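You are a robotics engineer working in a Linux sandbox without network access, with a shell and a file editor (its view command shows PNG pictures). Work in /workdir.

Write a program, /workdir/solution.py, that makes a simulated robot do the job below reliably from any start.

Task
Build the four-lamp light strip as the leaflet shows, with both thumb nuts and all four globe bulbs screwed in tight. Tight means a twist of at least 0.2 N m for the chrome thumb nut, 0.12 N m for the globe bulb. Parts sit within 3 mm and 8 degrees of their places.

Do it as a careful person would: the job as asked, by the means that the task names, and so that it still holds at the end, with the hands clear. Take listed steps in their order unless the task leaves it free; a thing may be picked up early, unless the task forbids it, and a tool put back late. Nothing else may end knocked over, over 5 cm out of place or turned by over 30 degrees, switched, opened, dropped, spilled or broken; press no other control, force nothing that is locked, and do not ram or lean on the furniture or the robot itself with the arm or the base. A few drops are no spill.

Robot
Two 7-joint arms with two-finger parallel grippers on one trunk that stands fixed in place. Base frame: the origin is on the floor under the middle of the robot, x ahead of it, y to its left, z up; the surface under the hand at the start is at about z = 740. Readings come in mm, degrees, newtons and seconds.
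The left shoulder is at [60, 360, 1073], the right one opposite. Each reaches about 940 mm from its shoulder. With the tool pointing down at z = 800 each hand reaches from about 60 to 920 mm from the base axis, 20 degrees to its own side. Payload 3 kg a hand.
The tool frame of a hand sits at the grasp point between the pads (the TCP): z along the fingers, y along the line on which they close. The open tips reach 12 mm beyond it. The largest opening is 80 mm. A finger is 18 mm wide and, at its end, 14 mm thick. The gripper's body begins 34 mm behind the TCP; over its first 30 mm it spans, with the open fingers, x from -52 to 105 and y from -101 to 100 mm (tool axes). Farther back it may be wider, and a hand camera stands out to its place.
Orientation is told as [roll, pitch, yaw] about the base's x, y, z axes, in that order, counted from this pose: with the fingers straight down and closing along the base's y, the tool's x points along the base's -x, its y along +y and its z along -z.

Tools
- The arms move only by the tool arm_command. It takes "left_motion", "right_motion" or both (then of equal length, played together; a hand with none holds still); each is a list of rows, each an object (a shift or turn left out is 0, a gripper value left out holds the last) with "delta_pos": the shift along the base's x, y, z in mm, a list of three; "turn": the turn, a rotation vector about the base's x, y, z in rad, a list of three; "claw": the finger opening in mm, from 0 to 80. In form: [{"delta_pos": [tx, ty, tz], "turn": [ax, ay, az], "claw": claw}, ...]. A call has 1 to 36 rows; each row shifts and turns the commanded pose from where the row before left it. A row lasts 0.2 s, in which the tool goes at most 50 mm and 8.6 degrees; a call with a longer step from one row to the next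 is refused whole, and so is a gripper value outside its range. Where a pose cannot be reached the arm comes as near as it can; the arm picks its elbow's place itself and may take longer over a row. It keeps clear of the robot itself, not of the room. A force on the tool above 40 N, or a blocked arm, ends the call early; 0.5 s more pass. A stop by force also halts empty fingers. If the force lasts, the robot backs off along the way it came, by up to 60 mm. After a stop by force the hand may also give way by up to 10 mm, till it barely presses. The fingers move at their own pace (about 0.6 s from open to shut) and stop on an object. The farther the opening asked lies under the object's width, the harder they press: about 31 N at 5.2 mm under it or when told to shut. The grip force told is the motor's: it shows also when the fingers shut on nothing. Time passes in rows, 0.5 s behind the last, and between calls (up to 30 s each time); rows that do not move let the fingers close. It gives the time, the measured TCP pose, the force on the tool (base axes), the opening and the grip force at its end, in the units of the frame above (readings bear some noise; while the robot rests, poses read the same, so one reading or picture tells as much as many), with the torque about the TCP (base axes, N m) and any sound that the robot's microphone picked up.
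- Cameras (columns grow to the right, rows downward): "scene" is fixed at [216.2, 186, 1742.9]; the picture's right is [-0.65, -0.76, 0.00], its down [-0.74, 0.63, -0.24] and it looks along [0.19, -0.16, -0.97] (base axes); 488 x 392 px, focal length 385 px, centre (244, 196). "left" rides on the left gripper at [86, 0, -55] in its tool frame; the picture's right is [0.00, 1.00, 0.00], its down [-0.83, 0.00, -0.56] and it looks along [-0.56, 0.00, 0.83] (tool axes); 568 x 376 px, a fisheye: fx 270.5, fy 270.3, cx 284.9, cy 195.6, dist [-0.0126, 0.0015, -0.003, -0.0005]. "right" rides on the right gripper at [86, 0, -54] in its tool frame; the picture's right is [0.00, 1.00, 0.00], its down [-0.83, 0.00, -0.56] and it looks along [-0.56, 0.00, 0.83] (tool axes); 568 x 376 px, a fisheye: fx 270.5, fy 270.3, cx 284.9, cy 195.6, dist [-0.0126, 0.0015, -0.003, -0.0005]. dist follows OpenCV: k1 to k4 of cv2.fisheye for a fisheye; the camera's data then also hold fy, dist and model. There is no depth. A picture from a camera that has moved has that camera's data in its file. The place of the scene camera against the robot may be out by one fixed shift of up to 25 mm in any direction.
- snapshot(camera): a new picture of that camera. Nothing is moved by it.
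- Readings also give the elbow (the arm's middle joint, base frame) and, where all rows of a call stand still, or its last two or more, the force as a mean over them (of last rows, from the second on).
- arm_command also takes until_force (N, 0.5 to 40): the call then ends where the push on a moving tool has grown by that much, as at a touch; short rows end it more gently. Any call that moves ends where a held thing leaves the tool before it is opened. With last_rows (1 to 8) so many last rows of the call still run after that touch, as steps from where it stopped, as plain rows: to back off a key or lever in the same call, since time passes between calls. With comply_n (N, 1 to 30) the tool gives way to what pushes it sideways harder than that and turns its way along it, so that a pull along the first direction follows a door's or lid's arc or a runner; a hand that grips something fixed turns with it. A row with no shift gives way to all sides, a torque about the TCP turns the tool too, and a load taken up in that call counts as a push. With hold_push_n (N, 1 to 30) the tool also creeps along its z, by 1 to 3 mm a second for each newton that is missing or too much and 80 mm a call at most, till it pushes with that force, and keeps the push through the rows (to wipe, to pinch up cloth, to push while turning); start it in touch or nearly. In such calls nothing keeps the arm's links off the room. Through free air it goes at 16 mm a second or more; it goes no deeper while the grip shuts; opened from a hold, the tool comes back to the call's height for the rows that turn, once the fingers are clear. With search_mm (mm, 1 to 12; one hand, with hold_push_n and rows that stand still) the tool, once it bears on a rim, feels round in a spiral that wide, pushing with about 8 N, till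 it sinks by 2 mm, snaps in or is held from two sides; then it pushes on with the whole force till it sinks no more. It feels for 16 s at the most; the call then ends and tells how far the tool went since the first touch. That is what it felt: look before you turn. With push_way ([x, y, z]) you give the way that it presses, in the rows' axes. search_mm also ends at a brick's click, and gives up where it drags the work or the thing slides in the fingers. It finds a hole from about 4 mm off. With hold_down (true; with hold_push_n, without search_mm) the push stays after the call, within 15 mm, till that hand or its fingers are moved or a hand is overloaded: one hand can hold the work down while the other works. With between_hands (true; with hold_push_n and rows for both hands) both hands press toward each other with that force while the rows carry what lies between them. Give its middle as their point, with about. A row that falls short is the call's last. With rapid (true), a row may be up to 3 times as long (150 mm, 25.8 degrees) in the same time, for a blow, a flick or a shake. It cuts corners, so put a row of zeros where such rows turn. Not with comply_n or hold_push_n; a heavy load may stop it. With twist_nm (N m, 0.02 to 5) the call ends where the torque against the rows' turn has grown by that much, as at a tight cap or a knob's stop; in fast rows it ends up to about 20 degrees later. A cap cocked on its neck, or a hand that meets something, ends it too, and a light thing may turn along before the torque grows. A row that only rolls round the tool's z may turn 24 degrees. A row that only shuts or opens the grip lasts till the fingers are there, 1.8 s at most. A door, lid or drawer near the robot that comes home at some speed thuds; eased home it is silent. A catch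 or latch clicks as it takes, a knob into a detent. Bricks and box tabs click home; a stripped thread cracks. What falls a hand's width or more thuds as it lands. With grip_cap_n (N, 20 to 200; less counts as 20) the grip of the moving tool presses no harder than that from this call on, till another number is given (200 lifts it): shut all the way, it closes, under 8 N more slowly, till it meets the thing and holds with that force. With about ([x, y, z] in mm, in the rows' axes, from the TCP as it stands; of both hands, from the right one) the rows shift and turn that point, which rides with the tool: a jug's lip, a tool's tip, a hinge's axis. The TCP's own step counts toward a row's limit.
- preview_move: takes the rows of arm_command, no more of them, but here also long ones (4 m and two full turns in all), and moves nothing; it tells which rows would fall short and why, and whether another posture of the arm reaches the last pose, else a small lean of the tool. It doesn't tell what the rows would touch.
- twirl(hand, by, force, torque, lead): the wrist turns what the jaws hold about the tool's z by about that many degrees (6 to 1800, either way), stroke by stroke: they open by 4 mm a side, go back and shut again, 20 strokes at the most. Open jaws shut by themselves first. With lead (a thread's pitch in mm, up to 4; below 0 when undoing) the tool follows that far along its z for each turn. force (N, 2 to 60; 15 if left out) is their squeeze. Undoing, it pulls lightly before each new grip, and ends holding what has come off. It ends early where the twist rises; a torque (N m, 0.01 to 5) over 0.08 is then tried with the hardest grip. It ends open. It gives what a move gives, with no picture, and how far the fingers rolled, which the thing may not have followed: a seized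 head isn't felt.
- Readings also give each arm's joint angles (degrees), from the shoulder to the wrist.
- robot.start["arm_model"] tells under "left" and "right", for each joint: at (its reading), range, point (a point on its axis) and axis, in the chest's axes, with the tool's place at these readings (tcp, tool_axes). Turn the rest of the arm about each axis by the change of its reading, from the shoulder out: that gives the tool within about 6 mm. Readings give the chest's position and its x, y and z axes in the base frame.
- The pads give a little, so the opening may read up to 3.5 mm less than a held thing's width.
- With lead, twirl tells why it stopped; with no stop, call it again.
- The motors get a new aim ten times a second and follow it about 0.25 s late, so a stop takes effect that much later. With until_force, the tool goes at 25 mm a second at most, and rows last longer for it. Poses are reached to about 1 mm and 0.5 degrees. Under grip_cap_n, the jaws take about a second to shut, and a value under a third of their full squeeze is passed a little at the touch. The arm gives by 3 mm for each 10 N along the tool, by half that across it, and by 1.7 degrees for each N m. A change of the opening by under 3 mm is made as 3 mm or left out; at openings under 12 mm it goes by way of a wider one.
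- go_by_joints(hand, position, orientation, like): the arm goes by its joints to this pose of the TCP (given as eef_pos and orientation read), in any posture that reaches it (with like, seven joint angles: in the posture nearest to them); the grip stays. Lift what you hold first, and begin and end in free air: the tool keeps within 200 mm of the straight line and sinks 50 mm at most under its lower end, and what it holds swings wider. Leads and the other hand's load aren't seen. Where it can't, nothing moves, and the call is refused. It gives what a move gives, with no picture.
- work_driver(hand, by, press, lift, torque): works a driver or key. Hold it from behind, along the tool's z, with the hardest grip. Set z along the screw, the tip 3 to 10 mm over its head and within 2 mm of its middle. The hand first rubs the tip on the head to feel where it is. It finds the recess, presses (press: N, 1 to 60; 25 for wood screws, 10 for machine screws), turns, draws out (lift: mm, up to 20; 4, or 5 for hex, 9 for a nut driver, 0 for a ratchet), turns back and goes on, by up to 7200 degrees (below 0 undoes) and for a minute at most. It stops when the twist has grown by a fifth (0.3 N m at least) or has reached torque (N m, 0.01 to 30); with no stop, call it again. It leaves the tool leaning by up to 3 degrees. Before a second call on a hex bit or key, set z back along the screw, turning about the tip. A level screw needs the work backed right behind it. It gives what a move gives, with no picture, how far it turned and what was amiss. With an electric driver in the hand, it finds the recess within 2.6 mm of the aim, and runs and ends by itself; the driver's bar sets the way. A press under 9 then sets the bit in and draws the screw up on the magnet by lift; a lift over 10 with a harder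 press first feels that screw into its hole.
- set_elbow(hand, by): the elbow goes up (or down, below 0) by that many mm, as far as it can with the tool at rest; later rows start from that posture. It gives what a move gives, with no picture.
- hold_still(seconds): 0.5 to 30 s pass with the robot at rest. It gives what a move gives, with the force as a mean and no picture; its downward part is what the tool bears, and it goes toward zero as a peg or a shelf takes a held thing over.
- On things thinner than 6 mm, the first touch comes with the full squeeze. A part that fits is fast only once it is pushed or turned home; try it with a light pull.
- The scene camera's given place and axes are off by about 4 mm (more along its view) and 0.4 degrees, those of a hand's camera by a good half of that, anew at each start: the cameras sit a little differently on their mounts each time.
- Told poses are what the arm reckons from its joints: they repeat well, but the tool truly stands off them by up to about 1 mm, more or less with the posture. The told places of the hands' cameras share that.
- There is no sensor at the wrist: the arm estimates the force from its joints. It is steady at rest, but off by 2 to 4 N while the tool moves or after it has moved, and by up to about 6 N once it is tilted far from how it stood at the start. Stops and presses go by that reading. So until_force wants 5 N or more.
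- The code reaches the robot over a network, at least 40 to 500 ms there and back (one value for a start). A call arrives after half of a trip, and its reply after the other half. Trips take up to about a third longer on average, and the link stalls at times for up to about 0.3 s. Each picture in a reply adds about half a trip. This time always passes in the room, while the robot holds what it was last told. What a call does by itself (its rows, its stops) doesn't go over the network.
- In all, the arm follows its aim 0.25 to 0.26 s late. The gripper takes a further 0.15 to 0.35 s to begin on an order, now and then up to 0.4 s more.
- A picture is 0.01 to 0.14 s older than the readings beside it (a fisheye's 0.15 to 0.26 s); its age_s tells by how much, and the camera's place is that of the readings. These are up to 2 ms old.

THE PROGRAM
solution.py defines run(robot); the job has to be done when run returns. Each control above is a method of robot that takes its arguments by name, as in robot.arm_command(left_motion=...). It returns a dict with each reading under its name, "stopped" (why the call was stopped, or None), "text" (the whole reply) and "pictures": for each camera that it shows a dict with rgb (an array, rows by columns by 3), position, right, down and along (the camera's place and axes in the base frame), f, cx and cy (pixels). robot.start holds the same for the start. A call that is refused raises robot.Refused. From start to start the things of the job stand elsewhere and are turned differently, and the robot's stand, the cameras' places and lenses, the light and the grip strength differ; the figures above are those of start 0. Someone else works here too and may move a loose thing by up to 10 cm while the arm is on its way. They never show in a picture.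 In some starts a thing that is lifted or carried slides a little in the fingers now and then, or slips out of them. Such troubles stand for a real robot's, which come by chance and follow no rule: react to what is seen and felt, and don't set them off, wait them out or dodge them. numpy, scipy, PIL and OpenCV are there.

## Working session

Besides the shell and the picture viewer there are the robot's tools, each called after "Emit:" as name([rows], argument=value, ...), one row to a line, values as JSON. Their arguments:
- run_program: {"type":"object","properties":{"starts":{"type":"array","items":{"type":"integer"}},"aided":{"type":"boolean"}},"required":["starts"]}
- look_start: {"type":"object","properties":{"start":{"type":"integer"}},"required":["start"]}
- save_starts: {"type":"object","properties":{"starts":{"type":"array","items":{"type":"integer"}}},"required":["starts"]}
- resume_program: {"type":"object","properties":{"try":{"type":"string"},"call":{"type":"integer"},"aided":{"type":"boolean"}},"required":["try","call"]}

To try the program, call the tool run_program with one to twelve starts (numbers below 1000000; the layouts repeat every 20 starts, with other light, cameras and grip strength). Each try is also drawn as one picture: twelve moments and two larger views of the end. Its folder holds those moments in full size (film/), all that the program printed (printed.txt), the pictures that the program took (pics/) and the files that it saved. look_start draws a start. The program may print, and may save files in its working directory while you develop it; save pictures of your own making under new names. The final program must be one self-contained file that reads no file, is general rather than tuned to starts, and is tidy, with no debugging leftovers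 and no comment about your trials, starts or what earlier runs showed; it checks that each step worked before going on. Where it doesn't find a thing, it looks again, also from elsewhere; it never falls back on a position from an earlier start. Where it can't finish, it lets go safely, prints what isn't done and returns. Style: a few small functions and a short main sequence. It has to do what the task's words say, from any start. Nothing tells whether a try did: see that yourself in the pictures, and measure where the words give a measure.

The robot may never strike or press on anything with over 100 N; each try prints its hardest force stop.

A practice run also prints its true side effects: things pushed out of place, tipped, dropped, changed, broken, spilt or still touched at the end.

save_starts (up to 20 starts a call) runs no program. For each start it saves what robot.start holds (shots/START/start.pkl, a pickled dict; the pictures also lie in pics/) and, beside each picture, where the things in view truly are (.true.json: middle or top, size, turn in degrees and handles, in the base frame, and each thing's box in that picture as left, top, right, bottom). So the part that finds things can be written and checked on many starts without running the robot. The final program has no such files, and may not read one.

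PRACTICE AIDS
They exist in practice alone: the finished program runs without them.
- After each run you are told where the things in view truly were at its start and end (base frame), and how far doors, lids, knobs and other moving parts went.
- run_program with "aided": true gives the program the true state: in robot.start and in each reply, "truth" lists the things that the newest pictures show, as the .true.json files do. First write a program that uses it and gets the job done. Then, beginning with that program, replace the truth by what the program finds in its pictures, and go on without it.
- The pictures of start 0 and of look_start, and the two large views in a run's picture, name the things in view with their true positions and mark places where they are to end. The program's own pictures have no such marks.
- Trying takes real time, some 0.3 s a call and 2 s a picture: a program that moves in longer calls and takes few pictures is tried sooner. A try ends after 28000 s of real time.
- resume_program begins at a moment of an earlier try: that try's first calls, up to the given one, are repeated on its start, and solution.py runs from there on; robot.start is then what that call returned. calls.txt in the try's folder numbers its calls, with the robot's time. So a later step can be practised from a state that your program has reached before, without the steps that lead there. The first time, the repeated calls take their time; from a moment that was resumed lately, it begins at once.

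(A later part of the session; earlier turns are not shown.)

Emit:
run_program(starts=[0,1,2,3], aided=true)

```text
start 0: the program ran to its end; ended at 747 s after 235 calls; force stops 0; side effects: none; picture: runs/014_start0/film.png
truly, at the start (base frame, mm): porcelain lampholder middle [333.0, 220.0, 775.0], turned -90.0 degrees; brass lamp sleeve middle [397.0, 222.0, 764.0], turned -90.0 degrees; porcelain lampholder middle [333.0, 155.0, 775.0], turned -90.0 degrees; brass lamp sleeve middle [397.0, 155.0, 764.0], turned -90.0 degrees; porcelain lampholder middle [333.0, -55.0, 775.0], turned -90.0 degrees; brass lamp sleeve middle [397.0, -55.0, 764.0], turned -90.0 degrees; porcelain lampholder middle [333.0, -120.0, 775.0], turned -90.0 degrees; brass lamp sleeve middle [397.0, -122.0, 764.0], turned -90.0 degrees; black spacer middle [333.0, 85.0, 762.0], turned -90.0 degrees; black spacer middle [333.0, 15.0, 762.0], turned -90.0 degrees; chrome lamp cover middle [573.0, 50.0, 762.0], turned -90.0 degrees; chrome thumb nut middle [397.0, 85.0, 761.0], turned -90.0 degrees; chrome thumb nut middle [397.0, 15.0, 761.0], turned -90.0 degrees; globe bulb middle [335.0, 295.0, 789.0], turned -90.0 degrees; globe bulb middle [419.0, 295.0, 789.0], turned -90.0 degrees; globe bulb middle [335.0, -195.0, 789.0], turned -90.0 degrees
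truly, at the end (base frame, mm): porcelain lampholder middle [483.0, 233.0, 779.0], turned -89.0 degrees; brass lamp sleeve middle [395.0, 245.0, 764.0], turned -89.0 degrees; porcelain lampholder middle [486.0, 126.0, 782.0], turned -85.0 degrees; brass lamp sleeve middle [396.0, 178.0, 764.0], turned -89.0 degrees; porcelain lampholder middle [488.0, 23.0, 779.0], turned -89.0 degrees; brass lamp sleeve middle [401.0, -32.0, 764.0], turned -89.0 degrees; porcelain lampholder middle [490.0, -82.0, 779.0], turned -178.0 degrees; brass lamp sleeve middle [402.0, -99.0, 764.0], turned -89.0 degrees; chrome lamp cover middle [486.0, 75.0, 768.0], turned -89.0 degrees; chrome thumb nut middle [484.0, 181.0, 788.0], turned -75.0 degrees; chrome thumb nut middle [489.0, -29.0, 788.0], turned -120.0 degrees; globe bulb middle [331.0, 317.0, 789.0], turned -89.0 degrees; globe bulb middle [416.0, 318.0, 789.0], turned -89.0 degrees; globe bulb middle [342.0, -173.0, 789.0], turned -89.0 degrees; globe bulb middle [426.0, -171.0, 789.0], turned -89.0 degrees; lamp back pan middle [487.0, 76.0, 772.0], turned -89.0 degrees
Stopped: a thumb nut doesn't come tight. Not fitted: thumb nut, sleeve, sleeve, sleeve, sleeve, bulb, bulb, bulb, bulb

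start 1: the program ran to its end; ended at 705 s after 306 calls; force stops 3, the hardest at 62 N; side effects: none; picture: runs/014_start1/film.png
truly, at the start (base frame, mm): porcelain lampholder middle [333.0, 220.0, 775.0], turned -90.0 degrees; brass lamp sleeve middle [397.0, 222.0, 764.0], turned -90.0 degrees; porcelain lampholder middle [333.0, 155.0, 775.0], turned -90.0 degrees; brass lamp sleeve middle [397.0, 155.0, 764.0], turned -90.0 degrees; porcelain lampholder middle [333.0, -55.0, 775.0], turned -90.0 degrees; brass lamp sleeve middle [397.0, -55.0, 764.0], turned -90.0 degrees; porcelain lampholder middle [333.0, -120.0, 775.0], turned -90.0 degrees; brass lamp sleeve middle [397.0, -122.0, 764.0], turned -90.0 degrees; black spacer middle [333.0, 85.0, 762.0], turned -90.0 degrees; black spacer middle [333.0, 15.0, 762.0], turned -90.0 degrees; chrome lamp cover middle [573.0, 50.0, 762.0], turned -90.0 degrees; chrome thumb nut middle [397.0, 85.0, 761.0], turned -90.0 degrees; chrome thumb nut middle [397.0, 15.0, 761.0], turned -90.0 degrees; globe bulb middle [335.0, 295.0, 789.0], turned -90.0 degrees; globe bulb middle [419.0, 295.0, 789.0], turned -90.0 degrees; globe bulb middle [335.0, -195.0, 789.0], turned -90.0 degrees
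truly, at the end (base frame, mm): porcelain lampholder middle [485.0, 207.0, 779.0], turned -90.0 degrees; brass lamp sleeve middle [397.0, 222.0, 764.0], turned -90.0 degrees; porcelain lampholder middle [485.0, 103.0, 779.0], turned -90.0 degrees; brass lamp sleeve middle [397.0, 155.0, 764.0], turned -90.0 degrees; porcelain lampholder middle [485.0, -3.0, 779.0], turned -89.0 degrees; brass lamp sleeve middle [397.0, -55.0, 764.0], turned -90.0 degrees; porcelain lampholder middle [485.0, -108.0, 779.0], turned -179.0 degrees; brass lamp sleeve middle [397.0, -122.0, 764.0], turned -90.0 degrees; chrome lamp cover middle [485.0, 50.0, 768.0], turned -90.0 degrees; chrome thumb nut middle [397.0, 85.0, 761.0], turned -90.0 degrees; chrome thumb nut middle [342.0, 58.0, 761.0], turned -103.0 degrees; globe bulb middle [335.0, 295.0, 789.0], turned -90.0 degrees; globe bulb middle [419.0, 295.0, 789.0], turned -90.0 degrees; globe bulb middle [335.0, -195.0, 789.0], turned -90.0 degrees; globe bulb middle [419.0, -195.0, 789.0], turned -90.0 degrees; lamp parts board middle [455.0, 50.0, 755.0], turned -90.0 degrees
302 FOUND AGAIN thumb nut [342.15  58.08 751.07] yaw 0.63 tilt 0.0 TRUE [342.0, 58.0, 761.0] foot 752.0 yaw -103.0 tilt 0
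338 FOUND AGAIN thumb nut [342.36  57.61 751.07] yaw 0.19 tilt 0.0 TRUE [342.0, 58.0, 761.0] foot 752.0 yaw -103.0 tilt 0
372 FOUND AGAIN thumb nut [342.38  57.72 751.07] yaw 0.34 tilt 0.0 TRUE [342.0, 58.0, 761.0] foot 752.0 yaw -103.0 tilt 0
407 FOUND AGAIN thumb nut [342.39  57.67 751.07] yaw -0.54 tilt 0.0 TRUE [342.0, 58.0, 761.0] foot 752.0 yaw -103.0 tilt 0
442 FOUND AGAIN thumb nut [342.28  57.58 751.07] yaw -0.01 tilt 0.0 TRUE [342.0, 58.0, 761.0] foot 752.0 yaw -103.0 tilt 0
477 FOUND AGAIN thumb nut [342.27  57.71 751.07] yaw -0.04 tilt 0.0 TRUE [342.0, 58.0, 761.0] foot 752.0 yaw -103.0 tilt 0
512 FOUND AGAIN thumb nut [342.39  57.58 751.07] yaw 0.51 tilt 0.0 TRUE [342.0, 58.0, 761.0] foot 752.0 yaw -103.0 tilt 0
548 FOUND AGAIN thumb nut [342.33  57.81 751.07] yaw 0.06 tilt 0.0 TRUE [342.0, 58.0, 761.0] foot 752.0 yaw -103.0 tilt 0
584 FOUND AGAIN thumb nut [342.21  57.6  751.07] yaw 0.32 tilt 0.0 TRUE [342.0, 58.0, 761.0] foot 752.0 yaw -103.0 tilt 0
619 FOUND AGAIN thumb nut [342.23  57.6  751.07] yaw 0.17 tilt 0.0 TRUE [342.0, 58.0, 761.0] foot 752.0 yaw -103.0 tilt 0
655 FOUND AGAIN thumb nut [342.38  57.67 751.07] yaw -1.07 tilt 0.0 TRUE [342.0, 58.0, 761.0] foot 752.0 yaw -103.0 tilt 0
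690 FOUND AGAIN thumb nut [342.34  57.62 751.07] yaw -0.64 tilt 0.0 TRUE [342.0, 58.0, 761.0] foot 752.0 yaw -103.0 tilt 0
Stopped: a thumb nut doesn't go into its place. Not fitted: thumb nut, thumb nut, sleeve, sleeve, sleeve, sleeve, bulb, bulb, bulb, bulb

start 2: the program ran to its end; ended at 1461 s after 431 calls; force stops 0; side effects: none; picture: runs/014_start2/film.png
truly, at the start (base frame, mm): porcelain lampholder middle [333.0, 220.0, 775.0], turned -90.0 degrees; brass lamp sleeve middle [397.0, 222.0, 764.0], turned -90.0 degrees; porcelain lampholder middle [333.0, 155.0, 775.0], turned -90.0 degrees; brass lamp sleeve middle [397.0, 155.0, 764.0], turned -90.0 degrees; porcelain lampholder middle [333.0, -55.0, 775.0], turned -90.0 degrees; brass lamp sleeve middle [397.0, -55.0, 764.0], turned -90.0 degrees; porcelain lampholder middle [333.0, -120.0, 775.0], turned -90.0 degrees; brass lamp sleeve middle [397.0, -122.0, 764.0], turned -90.0 degrees; black spacer middle [333.0, 85.0, 762.0], turned -90.0 degrees; black spacer middle [333.0, 15.0, 762.0], turned -90.0 degrees; chrome lamp cover middle [573.0, 50.0, 762.0], turned -90.0 degrees; chrome thumb nut middle [397.0, 85.0, 761.0], turned -90.0 degrees; chrome thumb nut middle [397.0, 15.0, 761.0], turned -90.0 degrees; globe bulb middle [335.0, 295.0, 789.0], turned -90.0 degrees; globe bulb middle [419.0, 295.0, 789.0], turned -90.0 degrees; globe bulb middle [335.0, -195.0, 789.0], turned -90.0 degrees
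truly, at the end (base frame, mm): porcelain lampholder middle [483.0, 207.0, 779.0], turned -90.0 degrees; brass lamp sleeve middle [484.0, 207.0, 791.0], turned -54.0 degrees; porcelain lampholder middle [483.0, 102.0, 779.0], turned -91.0 degrees; brass lamp sleeve middle [484.0, 102.0, 791.0], turned -150.0 degrees; porcelain lampholder middle [483.0, -3.0, 779.0], turned -91.0 degrees; brass lamp sleeve middle [484.0, -3.0, 791.0], turned -82.0 degrees; porcelain lampholder middle [483.0, -108.0, 779.0], turned 179.0 degrees; brass lamp sleeve middle [484.0, -108.0, 791.0], turned -56.0 degrees; chrome lamp cover middle [484.0, 48.0, 768.0], turned -90.0 degrees; chrome thumb nut middle [483.0, 154.0, 788.0], turned -79.0 degrees; chrome thumb nut middle [483.0, -56.0, 788.0], turned -119.0 degrees; globe bulb middle [483.0, 207.0, 820.0], turned -90.0 degrees; globe bulb middle [483.0, 102.0, 820.0], turned -62.0 degrees; globe bulb middle [483.0, -108.0, 820.0], turned -91.0 degrees; globe bulb middle [483.0, -3.0, 820.0], turned -120.0 degrees; lamp parts board middle [454.0, 50.0, 755.0], turned -90.0 degrees

start 3: the program ran to its end; ended at 1210 s after 341 calls; force stops 0; side effects: none; picture: runs/014_start3/film.png
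truly, at the start (base frame, mm): porcelain lampholder middle [333.0, 220.0, 775.0], turned -90.0 degrees; brass lamp sleeve middle [397.0, 222.0, 764.0], turned -90.0 degrees; porcelain lampholder middle [333.0, 155.0, 775.0], turned -90.0 degrees; brass lamp sleeve middle [397.0, 155.0, 764.0], turned -90.0 degrees; porcelain lampholder middle [333.0, -55.0, 775.0], turned -90.0 degrees; brass lamp sleeve middle [397.0, -55.0, 764.0], turned -90.0 degrees; porcelain lampholder middle [333.0, -120.0, 775.0], turned -90.0 degrees; brass lamp sleeve middle [397.0, -122.0, 764.0], turned -90.0 degrees; black spacer middle [333.0, 85.0, 762.0], turned -90.0 degrees; black spacer middle [333.0, 15.0, 762.0], turned -90.0 degrees; chrome lamp cover middle [573.0, 50.0, 762.0], turned -90.0 degrees; chrome thumb nut middle [397.0, 85.0, 761.0], turned -90.0 degrees; chrome thumb nut middle [397.0, 15.0, 761.0], turned -90.0 degrees; globe bulb middle [335.0, 295.0, 789.0], turned -90.0 degrees; globe bulb middle [419.0, 295.0, 789.0], turned -90.0 degrees; globe bulb middle [335.0, -195.0, 789.0], turned -90.0 degrees
truly, at the end (base frame, mm): porcelain lampholder middle [484.0, 208.0, 779.0], turned -90.0 degrees; brass lamp sleeve middle [484.0, 208.0, 791.0], turned -46.0 degrees; porcelain lampholder middle [484.0, 102.0, 779.0], turned -90.0 degrees; brass lamp sleeve middle [484.0, 103.0, 791.0], turned -146.0 degrees; porcelain lampholder middle [484.0, -3.0, 779.0], turned -91.0 degrees; brass lamp sleeve middle [484.0, -2.0, 791.0], turned -30.0 degrees; porcelain lampholder middle [484.0, -107.0, 779.0], turned 179.0 degrees; brass lamp sleeve middle [484.0, -108.0, 791.0], turned 13.0 degrees; chrome lamp cover middle [484.0, 50.0, 768.0], turned -90.0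 degrees; chrome thumb nut middle [484.0, 155.0, 788.0], turned -75.0 degrees; chrome thumb nut middle [484.0, -55.0, 788.0], turned -68.0 degrees; globe bulb middle [484.0, 208.0, 820.0], turned -90.0 degrees; globe bulb middle [484.0, 102.0, 820.0], turned -61.0 degrees; globe bulb middle [484.0, -107.0, 820.0], turned -91.0 degrees; globe bulb middle [484.0, -3.0, 820.0], turned -122.0 degrees; lamp parts board middle [455.0, 50.0, 755.0], turned -90.0 degrees
255 FOUND AGAIN thumb nut [335.78 -66.69 750.71] yaw -0.47 tilt 0.0 TRUE [337.0, -65.0, 761.0] foot 752.0 yaw -89.0 tilt 0
```

```bash
cd /workdir && grep -n "DONE cover" runs/014_start0/log.txt && sed -n '/DONE spacer 105/,$p' runs/014_start0/log.txt | cut -c1-420
```

```text
145: 287.5 DONE cover 0.0 real 165s
 213.6 DONE spacer 105.0 real 36s
 217.2 look 32 [572.9  48.9 835.8] [  0.1  -0.1 -90.2] cmd [572.93  49.25 836.14] [-90.09  -0.04   0.04]
 217.2   measure True cover [573.24  49.89 750.46] yaw 90.02 tilt 0.0 [0.66 0.71] TRUE [573.0, 50.0, 762.0] foot 752.0 yaw -90.0 tilt 0
 219.6 look 33 [573.5  49.5 795.4] [  0.1  -0.2 -90.2] cmd [573.24  49.89 795.36] [-90.09  -0.04   0.04]
 219.6   measure True cover [573.24  49.59 750.46] yaw 89.95 tilt 0.0 [0.68 0.51] TRUE [573.0, 50.0, 762.0] foot 752.0 yaw -90.0 tilt 0
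 222.7   lower 766.5 True [573.8  49.3 766.7] F [-0.4  1.9  0.2] 
 224.6   hold 58.0 [ 0.34  0.03 16.14]
 228.8 look 34 [485.7  49.4 832.1] [  0.   -0.2 -90.2] cmd [485.26  49.32 832.4 ] [-90.17  -0.2   -0.06]
 228.8   grasp [ 0.36  0.39 16.26] axis [  0.02  -0.11 -57.3 ] cover [486.09  49.7  815.84] yaw 89.87 tilt 0.2 [0.7  0.31] TRUE [486.0, 50.0, 828.0] foot 817.0 yaw -90.0 tilt 0
 228.8   seat cover [484.96  49.55 756.46] yaw 90.01 tilt 0.0
 233.2   lower 770.5 False [484.5  48.6 797.5] F [-0.2 -0.6 -3.6] stopped in row 12 (left hand): the force on the tool changed by as much as was asked; the commanded pose now l
 234.5   lower 770.5 False [484.1  49.4 794.7] F [ 0.2  0.8 -2.3] stopped in row 3 (left hand): the force on the tool changed by as much as was asked; the commanded pose now li
 236.7 look 35 [483.7  49.1 833.4] [ -0.3   0.1 -90.1] cmd [484.15  49.1  833.02] [-90.03   0.02  -0.17]
 236.7   grasp [ 0.26  0.25 14.98] axis [  2.81  -0.12 -57.23] cover [483.88  49.39 818.42] yaw 90.53 tilt 2.7 [0.33 0.28] TRUE [484.0, 49.0, 829.0] foot 803.0 yaw -90.0 tilt 4
 236.7   seat cover [484.96  49.55 756.46] yaw 90.01 tilt 0.0
 240.9   lower 768.5 False [485.1  47.9 798.4] F [ 0.3  1.  -0.6] stopped in row 11 (left hand): the force on the tool changed by as much as was asked; the commanded pose now l
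 242.0   lower 768.5 False [485.2  47.8 798.5] F [ 0.2  2.5 -2.4] stopped in row 3 (left hand): the force on the tool changed by as much as was asked; the commanded pose now li
 244.2 look 36 [484.9  47.7 830.8] [  0.    2.7 -90.5] cmd [485.17  47.76 831.03] [-90.54   2.73   0.02]
 244.2   grasp [-0.03  0.39 15.67] axis [  2.83  -0.05 -57.23] cover [485.3   48.4  815.14] yaw 89.66 tilt 0.1 [0.56 0.28] TRUE [485.0, 48.0, 827.0] foot 815.0 yaw -90.0 tilt 0
 244.2   seat cover [484.96  49.55 756.46] yaw 90.01 tilt 0.0
 248.5   lower 769.9 False [484.9  49.2 798.4] F [ 0.   0.6 -2.1] stopped in row 11 (left hand): the force on the tool changed by as much as was asked; the commanded pose now l
 250.4   lower 769.9 False [484.5  49.  786.2] F [-0.1  0.5 -2.2] stopped in row 7 (left hand): the force on the tool changed by as much as was asked; the commanded pose now li
 252.8 look 37 [484.   49.6 832.3] [  0.1   3.  -90.2] cmd [484.85  49.67 832.35] [-90.2    2.86  -0.03]
 252.8   grasp [-0.31  0.87 17.54] axis [  5.09  -0.03 -57.07] cover [484.9   50.2  814.77] yaw 90.57 tilt 2.1 [0.4  0.29] TRUE [484.0, 50.0, 828.0] foot 804.0 yaw -90.0 tilt 4
 252.8   seat cover [484.96  49.55 756.46] yaw 90.01 tilt 0.0
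 257.2   lower 771.5 False [485.5  48.3 798.2] F [-0.5 -0.9 -1.4] stopped in row 12 (left hand): the force on the tool changed by as much as was asked; the commanded pose now l
 259.0   lower 771.5 False [485.4  48.9 786.2] F [-0.1  0.  -2.5] stopped in row 6 (left hand): the force on the tool changed by as much as was asked; the commanded pose now li
 261.4 look 38 [485.6  48.2 834.1] [ -0.3   4.9 -90.6] cmd [485.73  48.38 834.01] [-90.78   4.95  -0.16]
 261.4   grasp [-0.01  1.   14.5 ] axis [  3.68   0.   -57.18] cover [486.53  49.42 819.65] yaw 90.71 tilt 1.3 [0.37 0.28] TRUE [486.0, 49.0, 830.0] foot 804.0 yaw -91.0 tilt 4
 261.4   seat cover [484.96  49.55 756.46] yaw 90.01 tilt 0.0
 265.6   lower 768.3 False [483.   48.4 798.2] F [-0.4 -0.2 -2.6] stopped in row 11 (left hand): the force on the tool changed by as much as was asked; the commanded pose now l
 266.7   lower 768.3 False [483.   48.6 798.2] F [-0.2 -1.3  0.1] stopped in row 2 (left hand): the force on the tool changed by as much as was asked; the commanded pose now li
 268.8 look 39 [482.4  49.1 830. ] [  0.2   4.  -91.4] cmd [483.28  48.84 830.84] [-91.46   3.74   0.14]
 268.8   grasp [-0.29  0.78 15.79] axis [  3.28   0.01 -57.21] cover [483.26  49.89 814.23] yaw 88.64 tilt 0.7 [0.62 0.28] TRUE [483.0, 49.0, 826.0] foot 813.0 yaw -91.0 tilt 1
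 268.8   seat cover [484.96  49.55 756.46] yaw 90.01 tilt 0.0
 273.6   lower 770.6 False [484.5  46.7 792.2] F [-0.2  1.8 -2.1] stopped in row 13 (left hand): the force on the tool changed by as much as was asked; the commanded pose now l
 274.6   lower 770.6 False [484.8  46.8 792.3] F [ 0.  -0.4 -2.7] stopped in row 2 (left hand): the force on the tool changed by as much as was asked; the commanded pose now li
 277.0 look 40 [484.8  47.3 832.4] [ -0.2   2.9 -90.1] cmd [485.05  47.08 833.09] [-90.1    3.02  -0.05]
 277.0   grasp [-0.21  0.41 15.68] axis [  1.52   0.03 -57.28] cover [485.15  47.88 816.73] yaw 89.84 tilt 1.4 [0.66 0.29] TRUE [485.0, 48.0, 829.0] foot 812.0 yaw -90.0 tilt 2
 277.0   seat cover [484.96  49.55 756.46] yaw 90.01 tilt 0.0
 282.1   lower 770.3 False [484.6  50.3 786.8] F [ 0.3  0.  -3.1] stopped in row 15 (left hand): the force on the tool changed by as much as was asked; the commanded pose now l
 284.1   lower 770.3 False [484.4  50.4 772.8] F [-0.1 -0.8 -1.4] stopped in row 6 (left hand): the force on the tool changed by as much as was asked; the commanded pose now li
 284.1   inserted True
 287.5 look 41 [484.4  50.7 827.2] [  0.2   1.4 -89.9] cmd [484.79  50.73 827.8 ] [-89.93   1.64   0.18]
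 287.5   measure True cover [484.8   50.62 756.46] yaw 90.07 tilt 0.0 [0.57 0.57] TRUE [484.0, 51.0, 768.0] foot 758.0 yaw -90.0 tilt 0
 287.5 DONE cover 0.0 real 165s
 293.5 look 42 [396.1  14.6 833.4] [ 0.   0.2 29.9] cmd [396.65  14.56 833.61] [29.96  0.08  0.  ]
 293.5   measure True thumb nut [396.36  14.64 750.46] yaw 0.28 tilt 0.0 [0.55 1.  ] TRUE [397.0, 15.0, 761.0] foot 752.0 yaw -90.0 tilt 0
 295.8 look 43 [395.9  14.6 792.7] [ 0.   0.2 29.9] cmd [396.36  14.64 792.74] [29.96  0.08  0.  ]
 295.8   measure True thumb nut [396.16  14.56 750.46] yaw 0.28 tilt 0.0 [0.52 1.  ] TRUE [397.0, 15.0, 761.0] foot 752.0 yaw -90.0 tilt 0
 298.8   lower 765.5 True [396.6  14.6 764.6] F [ 1.1  0.9 -0.8] 
 300.4   hold 23.6 [ 0.3   0.03 14.24]
 305.7 look 44 [485.1 -54.7 820.8] [-0.1  0.1 -0.4] cmd [485.21 -54.51 820.74] [-0.39  0.16 -0.1 ]
 305.7   grasp [ 0.3   0.06 14.1 ] axis [  0.2  -0.1 -57.3] thumb nut [484.78 -54.66 806.7 ] yaw -30.02 tilt 0.1 [0.22 0.64] TRUE [486.0, -54.0, 818.0] foot 808.0 yaw -120.0 tilt 0
 305.7   seat thumb nut [484.72 -54.4  777.46] yaw 90.01 tilt 0.0
 309.2   lower 795.0 False [485.5 -54.7 797.7] F [-0.1 -1.3  0.4] stopped in row 7 (left hand): the force on the tool changed by as much as was asked; the commanded pose now li
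 309.2   inserted True
 372.6   twirl 1800 False [484.2 -54.5 795.3] [-0.5 -0.1 88.7] [-271.3   -0.1   -0.5] fingers rolled: 1170.0 | strokes: 7
 374.0 look 45 [484.3 -54.5 795.2] [ 0.2  0.  88.7] cmd [484.93 -54.38 795.3 ] [-271.3   -0.    -0. ]
 423.2   twirl 638 False [484.2 -54.9 791.3] [ -0.1  -0.5 170.3] [-189.7   -0.5   -0.1] fingers rolled: 638.0 | strokes: 5
 424.6 look 46 [485.1 -53.9 791.3] [ -0.1  -0.5 170.3] cmd [484.93 -54.38 791.3 ] [-189.7   -0.    -0. ]
 469.2   twirl 944 True [483.7 -54.5 793.8] [  -0.1    0.2 -143.4] [-143.4    0.2   -0.1] fingers rolled: 348.0 | strokes: 5 | stopped: the twist at the wrist rose to the torque asked for
 470.6 look 47 [485.3 -54.3 793.7] [  -0.1    0.2 -143.4] cmd [484.93 -54.38 793.8 ] [-143.4    0.    -0. ]
 472.3 DONE thumb nut -105.0 real 464s
 477.9 look 48 [396.6  84.9 833.3] [ -0.1   0.2 -30. ] cmd [396.82  84.73 833.57] [-30.     0.08  -0.04]
 477.9   measure True thumb nut [396.49  85.02 750.46] yaw 0.48 tilt 0.0 [0.58 1.  ] TRUE [397.0, 85.0, 761.0] foot 752.0 yaw -90.0 tilt 0
 480.3 look 49 [396.2  85.6 792.8] [ -0.1   0.2 -30. ] cmd [396.49  85.02 792.74] [-30.     0.08  -0.04]
 480.3   measure True thumb nut [396.12  85.13 750.46] yaw 0.48 tilt 0.0 [0.54 1.  ] TRUE [397.0, 85.0, 761.0] foot 752.0 yaw -90.0 tilt 0
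 483.2   lower 765.5 True [396.   85.1 765.4] F [-0.1  0.   1.2] 
 484.4   hold 23.4 [-0.23  0.03 14.94]
 489.7 look 50 [484.2 156.  821.4] [-0.1  0.3 -0.2] cmd [484.38 155.77 821.4 ] [-0.37  0.24 -0.1 ]
 489.7   grasp [-0.21  0.12 15.12] axis [  0.22  -0.09 -57.3 ] thumb nut [484.33 156.1  806.28] yaw 30.28 tilt 0.1 [0.19 0.65] TRUE [485.0, 156.0, 817.0] foot 808.0 yaw -61.0 tilt 0
 489.7   seat thumb nut [484.31 155.06 777.46] yaw 90.01 tilt 0.0
 493.3   lower 796.1 False [484.5 155.  798.2] F [-1.2 -0.2  0.2] stopped in row 7 (left hand): the force on the tool changed by as much as was asked; the commanded pose now li
 493.3   inserted True
 555.8   twirl 1800 False [483.9 155.5 795. ] [-0.3 -0.6 99.2] [-260.8   -0.6   -0.3] fingers rolled: 1160.0 | strokes: 7
 557.1 look 51 [484.5 156.1 795.2] [ 0.1  0.2 99.2] cmd [484.67 155.62 795.  ] [-260.8   -0.    -0. ]
 616.6   twirl 757 False [483.6 155.5 791.7] [   0.3   -1.  -118.3] [-118.3   -1.     0.3] fingers rolled: 757.0 | strokes: 6
 618.0 look 52 [485.1 155.4 791.5] [   0.     0.1 -118.3] cmd [484.67 155.62 791.7 ] [-118.3   -0.     0. ]
 636.8   twirl 200 False [483.8 155.6 792.2] [   0.1    0.2 -138.5] [-138.5    0.2    0.1] fingers rolled: 200.0 | strokes: 3
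 638.1 look 53 [483.8 155.6 792.2] [   0.1    0.2 -138.5] cmd [484.67 155.62 792.2 ] [-138.5    0.     0. ]
 688.3   twirl 249 False [483.9 155.8 793.7] [  0.    0.3 -34.8] [-34.8   0.3   0. ] fingers rolled: 249.0 | strokes: 7
 689.6 look 54 [484.4 155.1 793.7] [  0.    0.3 -34.8] cmd [484.67 155.62 793.7 ] [-34.8   0.    0. ]
 713.5   twirl 200 False [482.2 155.4 791.6] [  -0.1    0.1 -174.6] [-174.6    0.1   -0.1] fingers rolled: 200.0 | strokes: 4
 714.9 look 55 [485.2 155.6 791.4] [  -0.1    0.1 -174.6] cmd [484.67 155.62 791.6 ] [-174.6    0.    -0. ]
 736.9   twirl 200 False [480.8 156.1 793. ] [  0.    0.4 165.4] [-194.6    0.4    0. ] fingers rolled: 200.0 | strokes: 2
 738.3 look 56 [484.5 155.3 793. ] [  0.2  -0.3 165.4] cmd [484.67 155.62 793.  ] [-194.6    0.     0. ]
 747.0   reply [ 484.3  155.2 1010.8] 79.6 heard: thud
```

```bash
cd /workdir && sed -n '/DONE spacer 105/,$p' runs/014_start1/log.txt | cut -c1-330 | head -60
```

```text
 248.2 DONE spacer 105.0 real 38s
 255.3 look 32 [573.6  48.  836.8] [ -0.2   0.2 -89.8] cmd [573.56  48.44 836.9 ] [-90.02   0.08  -0.08]
 255.3   measure True cover [573.82  49.36 751.07] yaw 89.82 tilt 0.0 [0.7  0.72] TRUE [573.0, 50.0, 762.0] foot 752.0 yaw -90.0 tilt 0
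 258.3 look 33 [574.5  48.5 796.1] [ -0.2   0.2 -89.8] cmd [573.82  49.36 795.97] [-90.02   0.08  -0.08]
 258.3   measure True cover [573.92  49.55 751.07] yaw 89.81 tilt 0.0 [0.71 0.48] TRUE [573.0, 50.0, 762.0] foot 752.0 yaw -90.0 tilt 0
 262.4   lower 767.1 True [574.1  49.7 767.6] F [ 1.   0.3 -1.9] 
 264.4   hold 58.0 [-0.41  0.06 16.23]
 269.1 look 34 [486.3  48.6 833.8] [ -0.2   0.2 -90.3] cmd [486.3  48.6 833.8] [-90.3   0.2  -0.2]
 269.1   grasp [-0.5   0.33 15.77] axis [  0.34  -0.19 -57.3 ] cover [486.57  48.15 818.02] yaw 89.76 tilt 0.1 [0.67 0.27] TRUE [486.0, 49.0, 829.0] foot 819.0 yaw -90.0 tilt 0
 269.1   seat cover [485.58  49.12 757.07] yaw 89.82 tilt 0.0
 276.2   lower 770.3 False [485.3  50.1 773.2] F [ 0.5  0.5 -4.2] stopped in row 19 (left hand): the force on the tool changed by as much as was asked; the commanded pose now l
 276.2   inserted True
 280.1 look 35 [485.3  50.2 827.6] [ -0.2   0.2 -90.3] cmd [485.3   49.54 828.2 ] [-90.23   0.34  -0.19]
 280.1   measure True cover [485.74  49.73 757.07] yaw 89.75 tilt 0.0 [0.62 0.54] TRUE [485.0, 50.0, 768.0] foot 758.0 yaw -90.0 tilt 0
 280.1 DONE cover 0.0 real 42s
 286.9 look 36 [397.4  14.2 833.6] [ 0.1 -0.3 30.1] cmd [397.36  14.3  834.05] [30.04 -0.12  0.04]
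 286.9   measure True thumb nut [397.05  14.18 751.07] yaw -0.14 tilt 0.0 [0.52 1.  ] TRUE [397.0, 15.0, 761.0] foot 752.0 yaw -90.0 tilt 0
 290.0 look 37 [396.5  13.9 793.1] [ 0.1 -0.3 30.1] cmd [397.05  14.18 793.36] [30.04 -0.12  0.04]
 290.0   measure False thumb nut [397.05  14.18 751.07] yaw -0.14 tilt 0.0 [-0.  1.] TRUE [342.0, 58.0, 761.0] foot 752.0 yaw -103.0 tilt 0
 294.7 look 38 [436.4  78.9 881.3] [ 0.  14.9  0. ] cmd [436.79  79.07 881.16] [ 0.   14.96  0.  ]
 297.6 look 39 [436.9 -51.4 881.2] [ 0.  14.9  0. ] cmd [436.99 -51.05 881.12] [ 0.   14.96  0.  ]
 302.2 look 40 [397.  -26.4 881.3] [  0.   15.  -90.1] cmd [397.03 -26.05 881.16] [-90.04  15.     0.  ]
 302.2   search 11s [('0.55', 'thumb nut [342.15  58.08 750.56] yaw 0.63 tilt 0.0')]
 302.2 FOUND AGAIN thumb nut [342.15  58.08 751.07] yaw 0.63 tilt 0.0 TRUE [342.0, 58.0, 761.0] foot 752.0 yaw -103.0 tilt 0
 319.3 look 41 [342.5  57.9 834.5] [0.1 0.1 0. ] cmd [342.29  58.01 834.41] [0.   0.04 0.04]
 319.3   measure True thumb nut [342.31  57.21 751.07] yaw 0.63 tilt 0.0 [0.52 1.  ] TRUE [342.0, 58.0, 761.0] foot 752.0 yaw -103.0 tilt 0
 322.3 look 42 [342.1  56.9 793.5] [0.1 0.1 0. ] cmd [342.31  57.21 793.36] [0.   0.04 0.04]
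 322.3   measure True thumb nut [342.52  57.39 751.07] yaw 0.63 tilt 0.0 [0.42 1.  ] TRUE [342.0, 58.0, 761.0] foot 752.0 yaw -103.0 tilt 0
 326.1   lower 766.1 False [342.2  57.1 776.7] F [ 0.5  0.7 -0.7] stopped in row 6 (left hand): the force on the tool changed by as much as was asked; the commanded pose now li
 330.0 look 43 [382.4 122.3 881. ] [ 0.2 14.9 -0.2] cmd [382.47 122.36 881.04] [-0.08 14.96  0.08]
 332.8 look 44 [382.4  -7.7 880.5] [ 0.2 15.  -0.1] cmd [382.47  -7.64 880.84] [-0.04 15.    0.08]
 337.5 look 45 [342.1  16.2 881.3] [ -0.3  15.1 -89.9] cmd [342.1  16.2 881.3] [-89.9  15.1  -0.3]
 337.5   search 10s [('0.63', 'thumb nut [342.36  57.61 750.22] yaw 0.19 tilt 0.0')]
 337.5 FOUND AGAIN thumb nut [342.36  57.61 751.07] yaw 0.19 tilt 0.0 TRUE [342.0, 58.0, 761.0] foot 752.0 yaw -103.0 tilt 0
 354.2 look 46 [342.2  58.5 834.3] [ 0.1  0.  -0.1] cmd [342.29  57.96 834.33] [-0.04  0.    0.04]
 354.2   measure True thumb nut [342.14  57.09 751.07] yaw 0.19 tilt 0.0 [0.61 1.  ] TRUE [342.0, 58.0, 761.0] foot 752.0 yaw -103.0 tilt 0
 357.2 look 47 [342.3  57.5 793.5] [ 0.1  0.  -0.1] cmd [342.14  57.09 793.36] [-0.04  0.    0.04]
 357.2   measure True thumb nut [341.99  57.57 751.07] yaw 0.19 tilt 0.0 [0.53 1.  ] TRUE [342.0, 58.0, 761.0] foot 752.0 yaw -103.0 tilt 0
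 360.7   lower 766.1 False [341.8  58.3 776.6] F [ 1.  -0.4 -0.6] stops so far: 1, the hardest at 62 N | stopped in row 6 (left hand): the force on the tool passed its limit at
 362.6   reply [341.4  58.  881. ] 43.0 stops so far: 1, the hardest at 62 N
 364.7   reply [382.1 123.5 880.6] 79.9 stops so far: 1, the hardest at 62 N
 364.7 look 48 [382.1 123.5 880.6] [ 0.  15.1 -0.1] cmd [382.03 122.94 880.88] [-0.04 15.04  0.  ]
 367.4   reply [382.2  -7.1 880.4] 79.9 stops so far: 1, the hardest at 62 N
 367.4 look 49 [382.2  -7.1 880.4] [-0.1 15.1 -0.1] cmd [382.07  -7.3  880.8 ] [-0.04 15.04 -0.04]
 372.0   reply [341.6  17.6 880.8] 79.9 stops so far: 1, the hardest at 62 N
 372.0 look 50 [341.6  17.6 880.8] [ -0.1  15.  -89.9] cmd [341.83  17.58 880.96] [-89.96  15.    -0.04]
 372.0   search 10s [('0.63', 'thumb nut [342.38  57.72 750.24] yaw 0.34 tilt 0.0')]
 372.0 FOUND AGAIN thumb nut [342.38  57.72 751.07] yaw 0.34 tilt 0.0 TRUE [342.0, 58.0, 761.0] foot 752.0 yaw -103.0 tilt 0
 386.8   reply [342.3  58.6 880.8] 43.0 stops so far: 1, the hardest at 62 N
 388.8   reply [341.5  58.2 834.1] 43.0 stops so far: 1, the hardest at 62 N
 388.8 look 51 [341.5  58.2 834.1] [0.2 0.1 0.1] cmd [342.03  57.91 834.25] [0.04 0.04 0.08]
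 388.8   measure True thumb nut [342.32  57.22 751.07] yaw 0.34 tilt 0.0 [0.62 1.  ] TRUE [342.0, 58.0, 761.0] foot 752.0 yaw -103.0 tilt 0
 391.7   reply [342.5  57.7 793.1] 43.0 stops so far: 1, the hardest at 62 N
 391.7 look 52 [342.5  57.7 793.1] [0.2 0.1 0.1] cmd [342.32  57.22 793.36] [0.04 0.04 0.08]
 391.7   measure True thumb nut [342.17  57.45 751.07] yaw 0.34 tilt 0.0 [0.52 1.  ] TRUE [342.0, 58.0, 761.0] foot 752.0 yaw -103.0 tilt 0
 393.3   reply [342.5  57.7 793.2] 43.0 stops so far: 1, the hardest at 62 N
 395.5   lower 766.1 False [342.3  57.5 776.4] F [-0.3 -0.6 -0.9] stops so far: 1, the hardest at 62 N | stopped in row 7 (left hand): the force on the tool changed by as much 
 397.5   reply [341.8  57.1 881.6] 43.0 stops so far: 1, the hardest at 62 N
 399.6   reply [382.5 122.9 881.2] 79.9 stops so far: 1, the hardest at 62 N
 399.6 look 53 [382.5 122.9 881.2] [ 0.3 14.9  0.2] cmd [382.3  122.63 881.12] [ 0.08 14.96  0.12]
```

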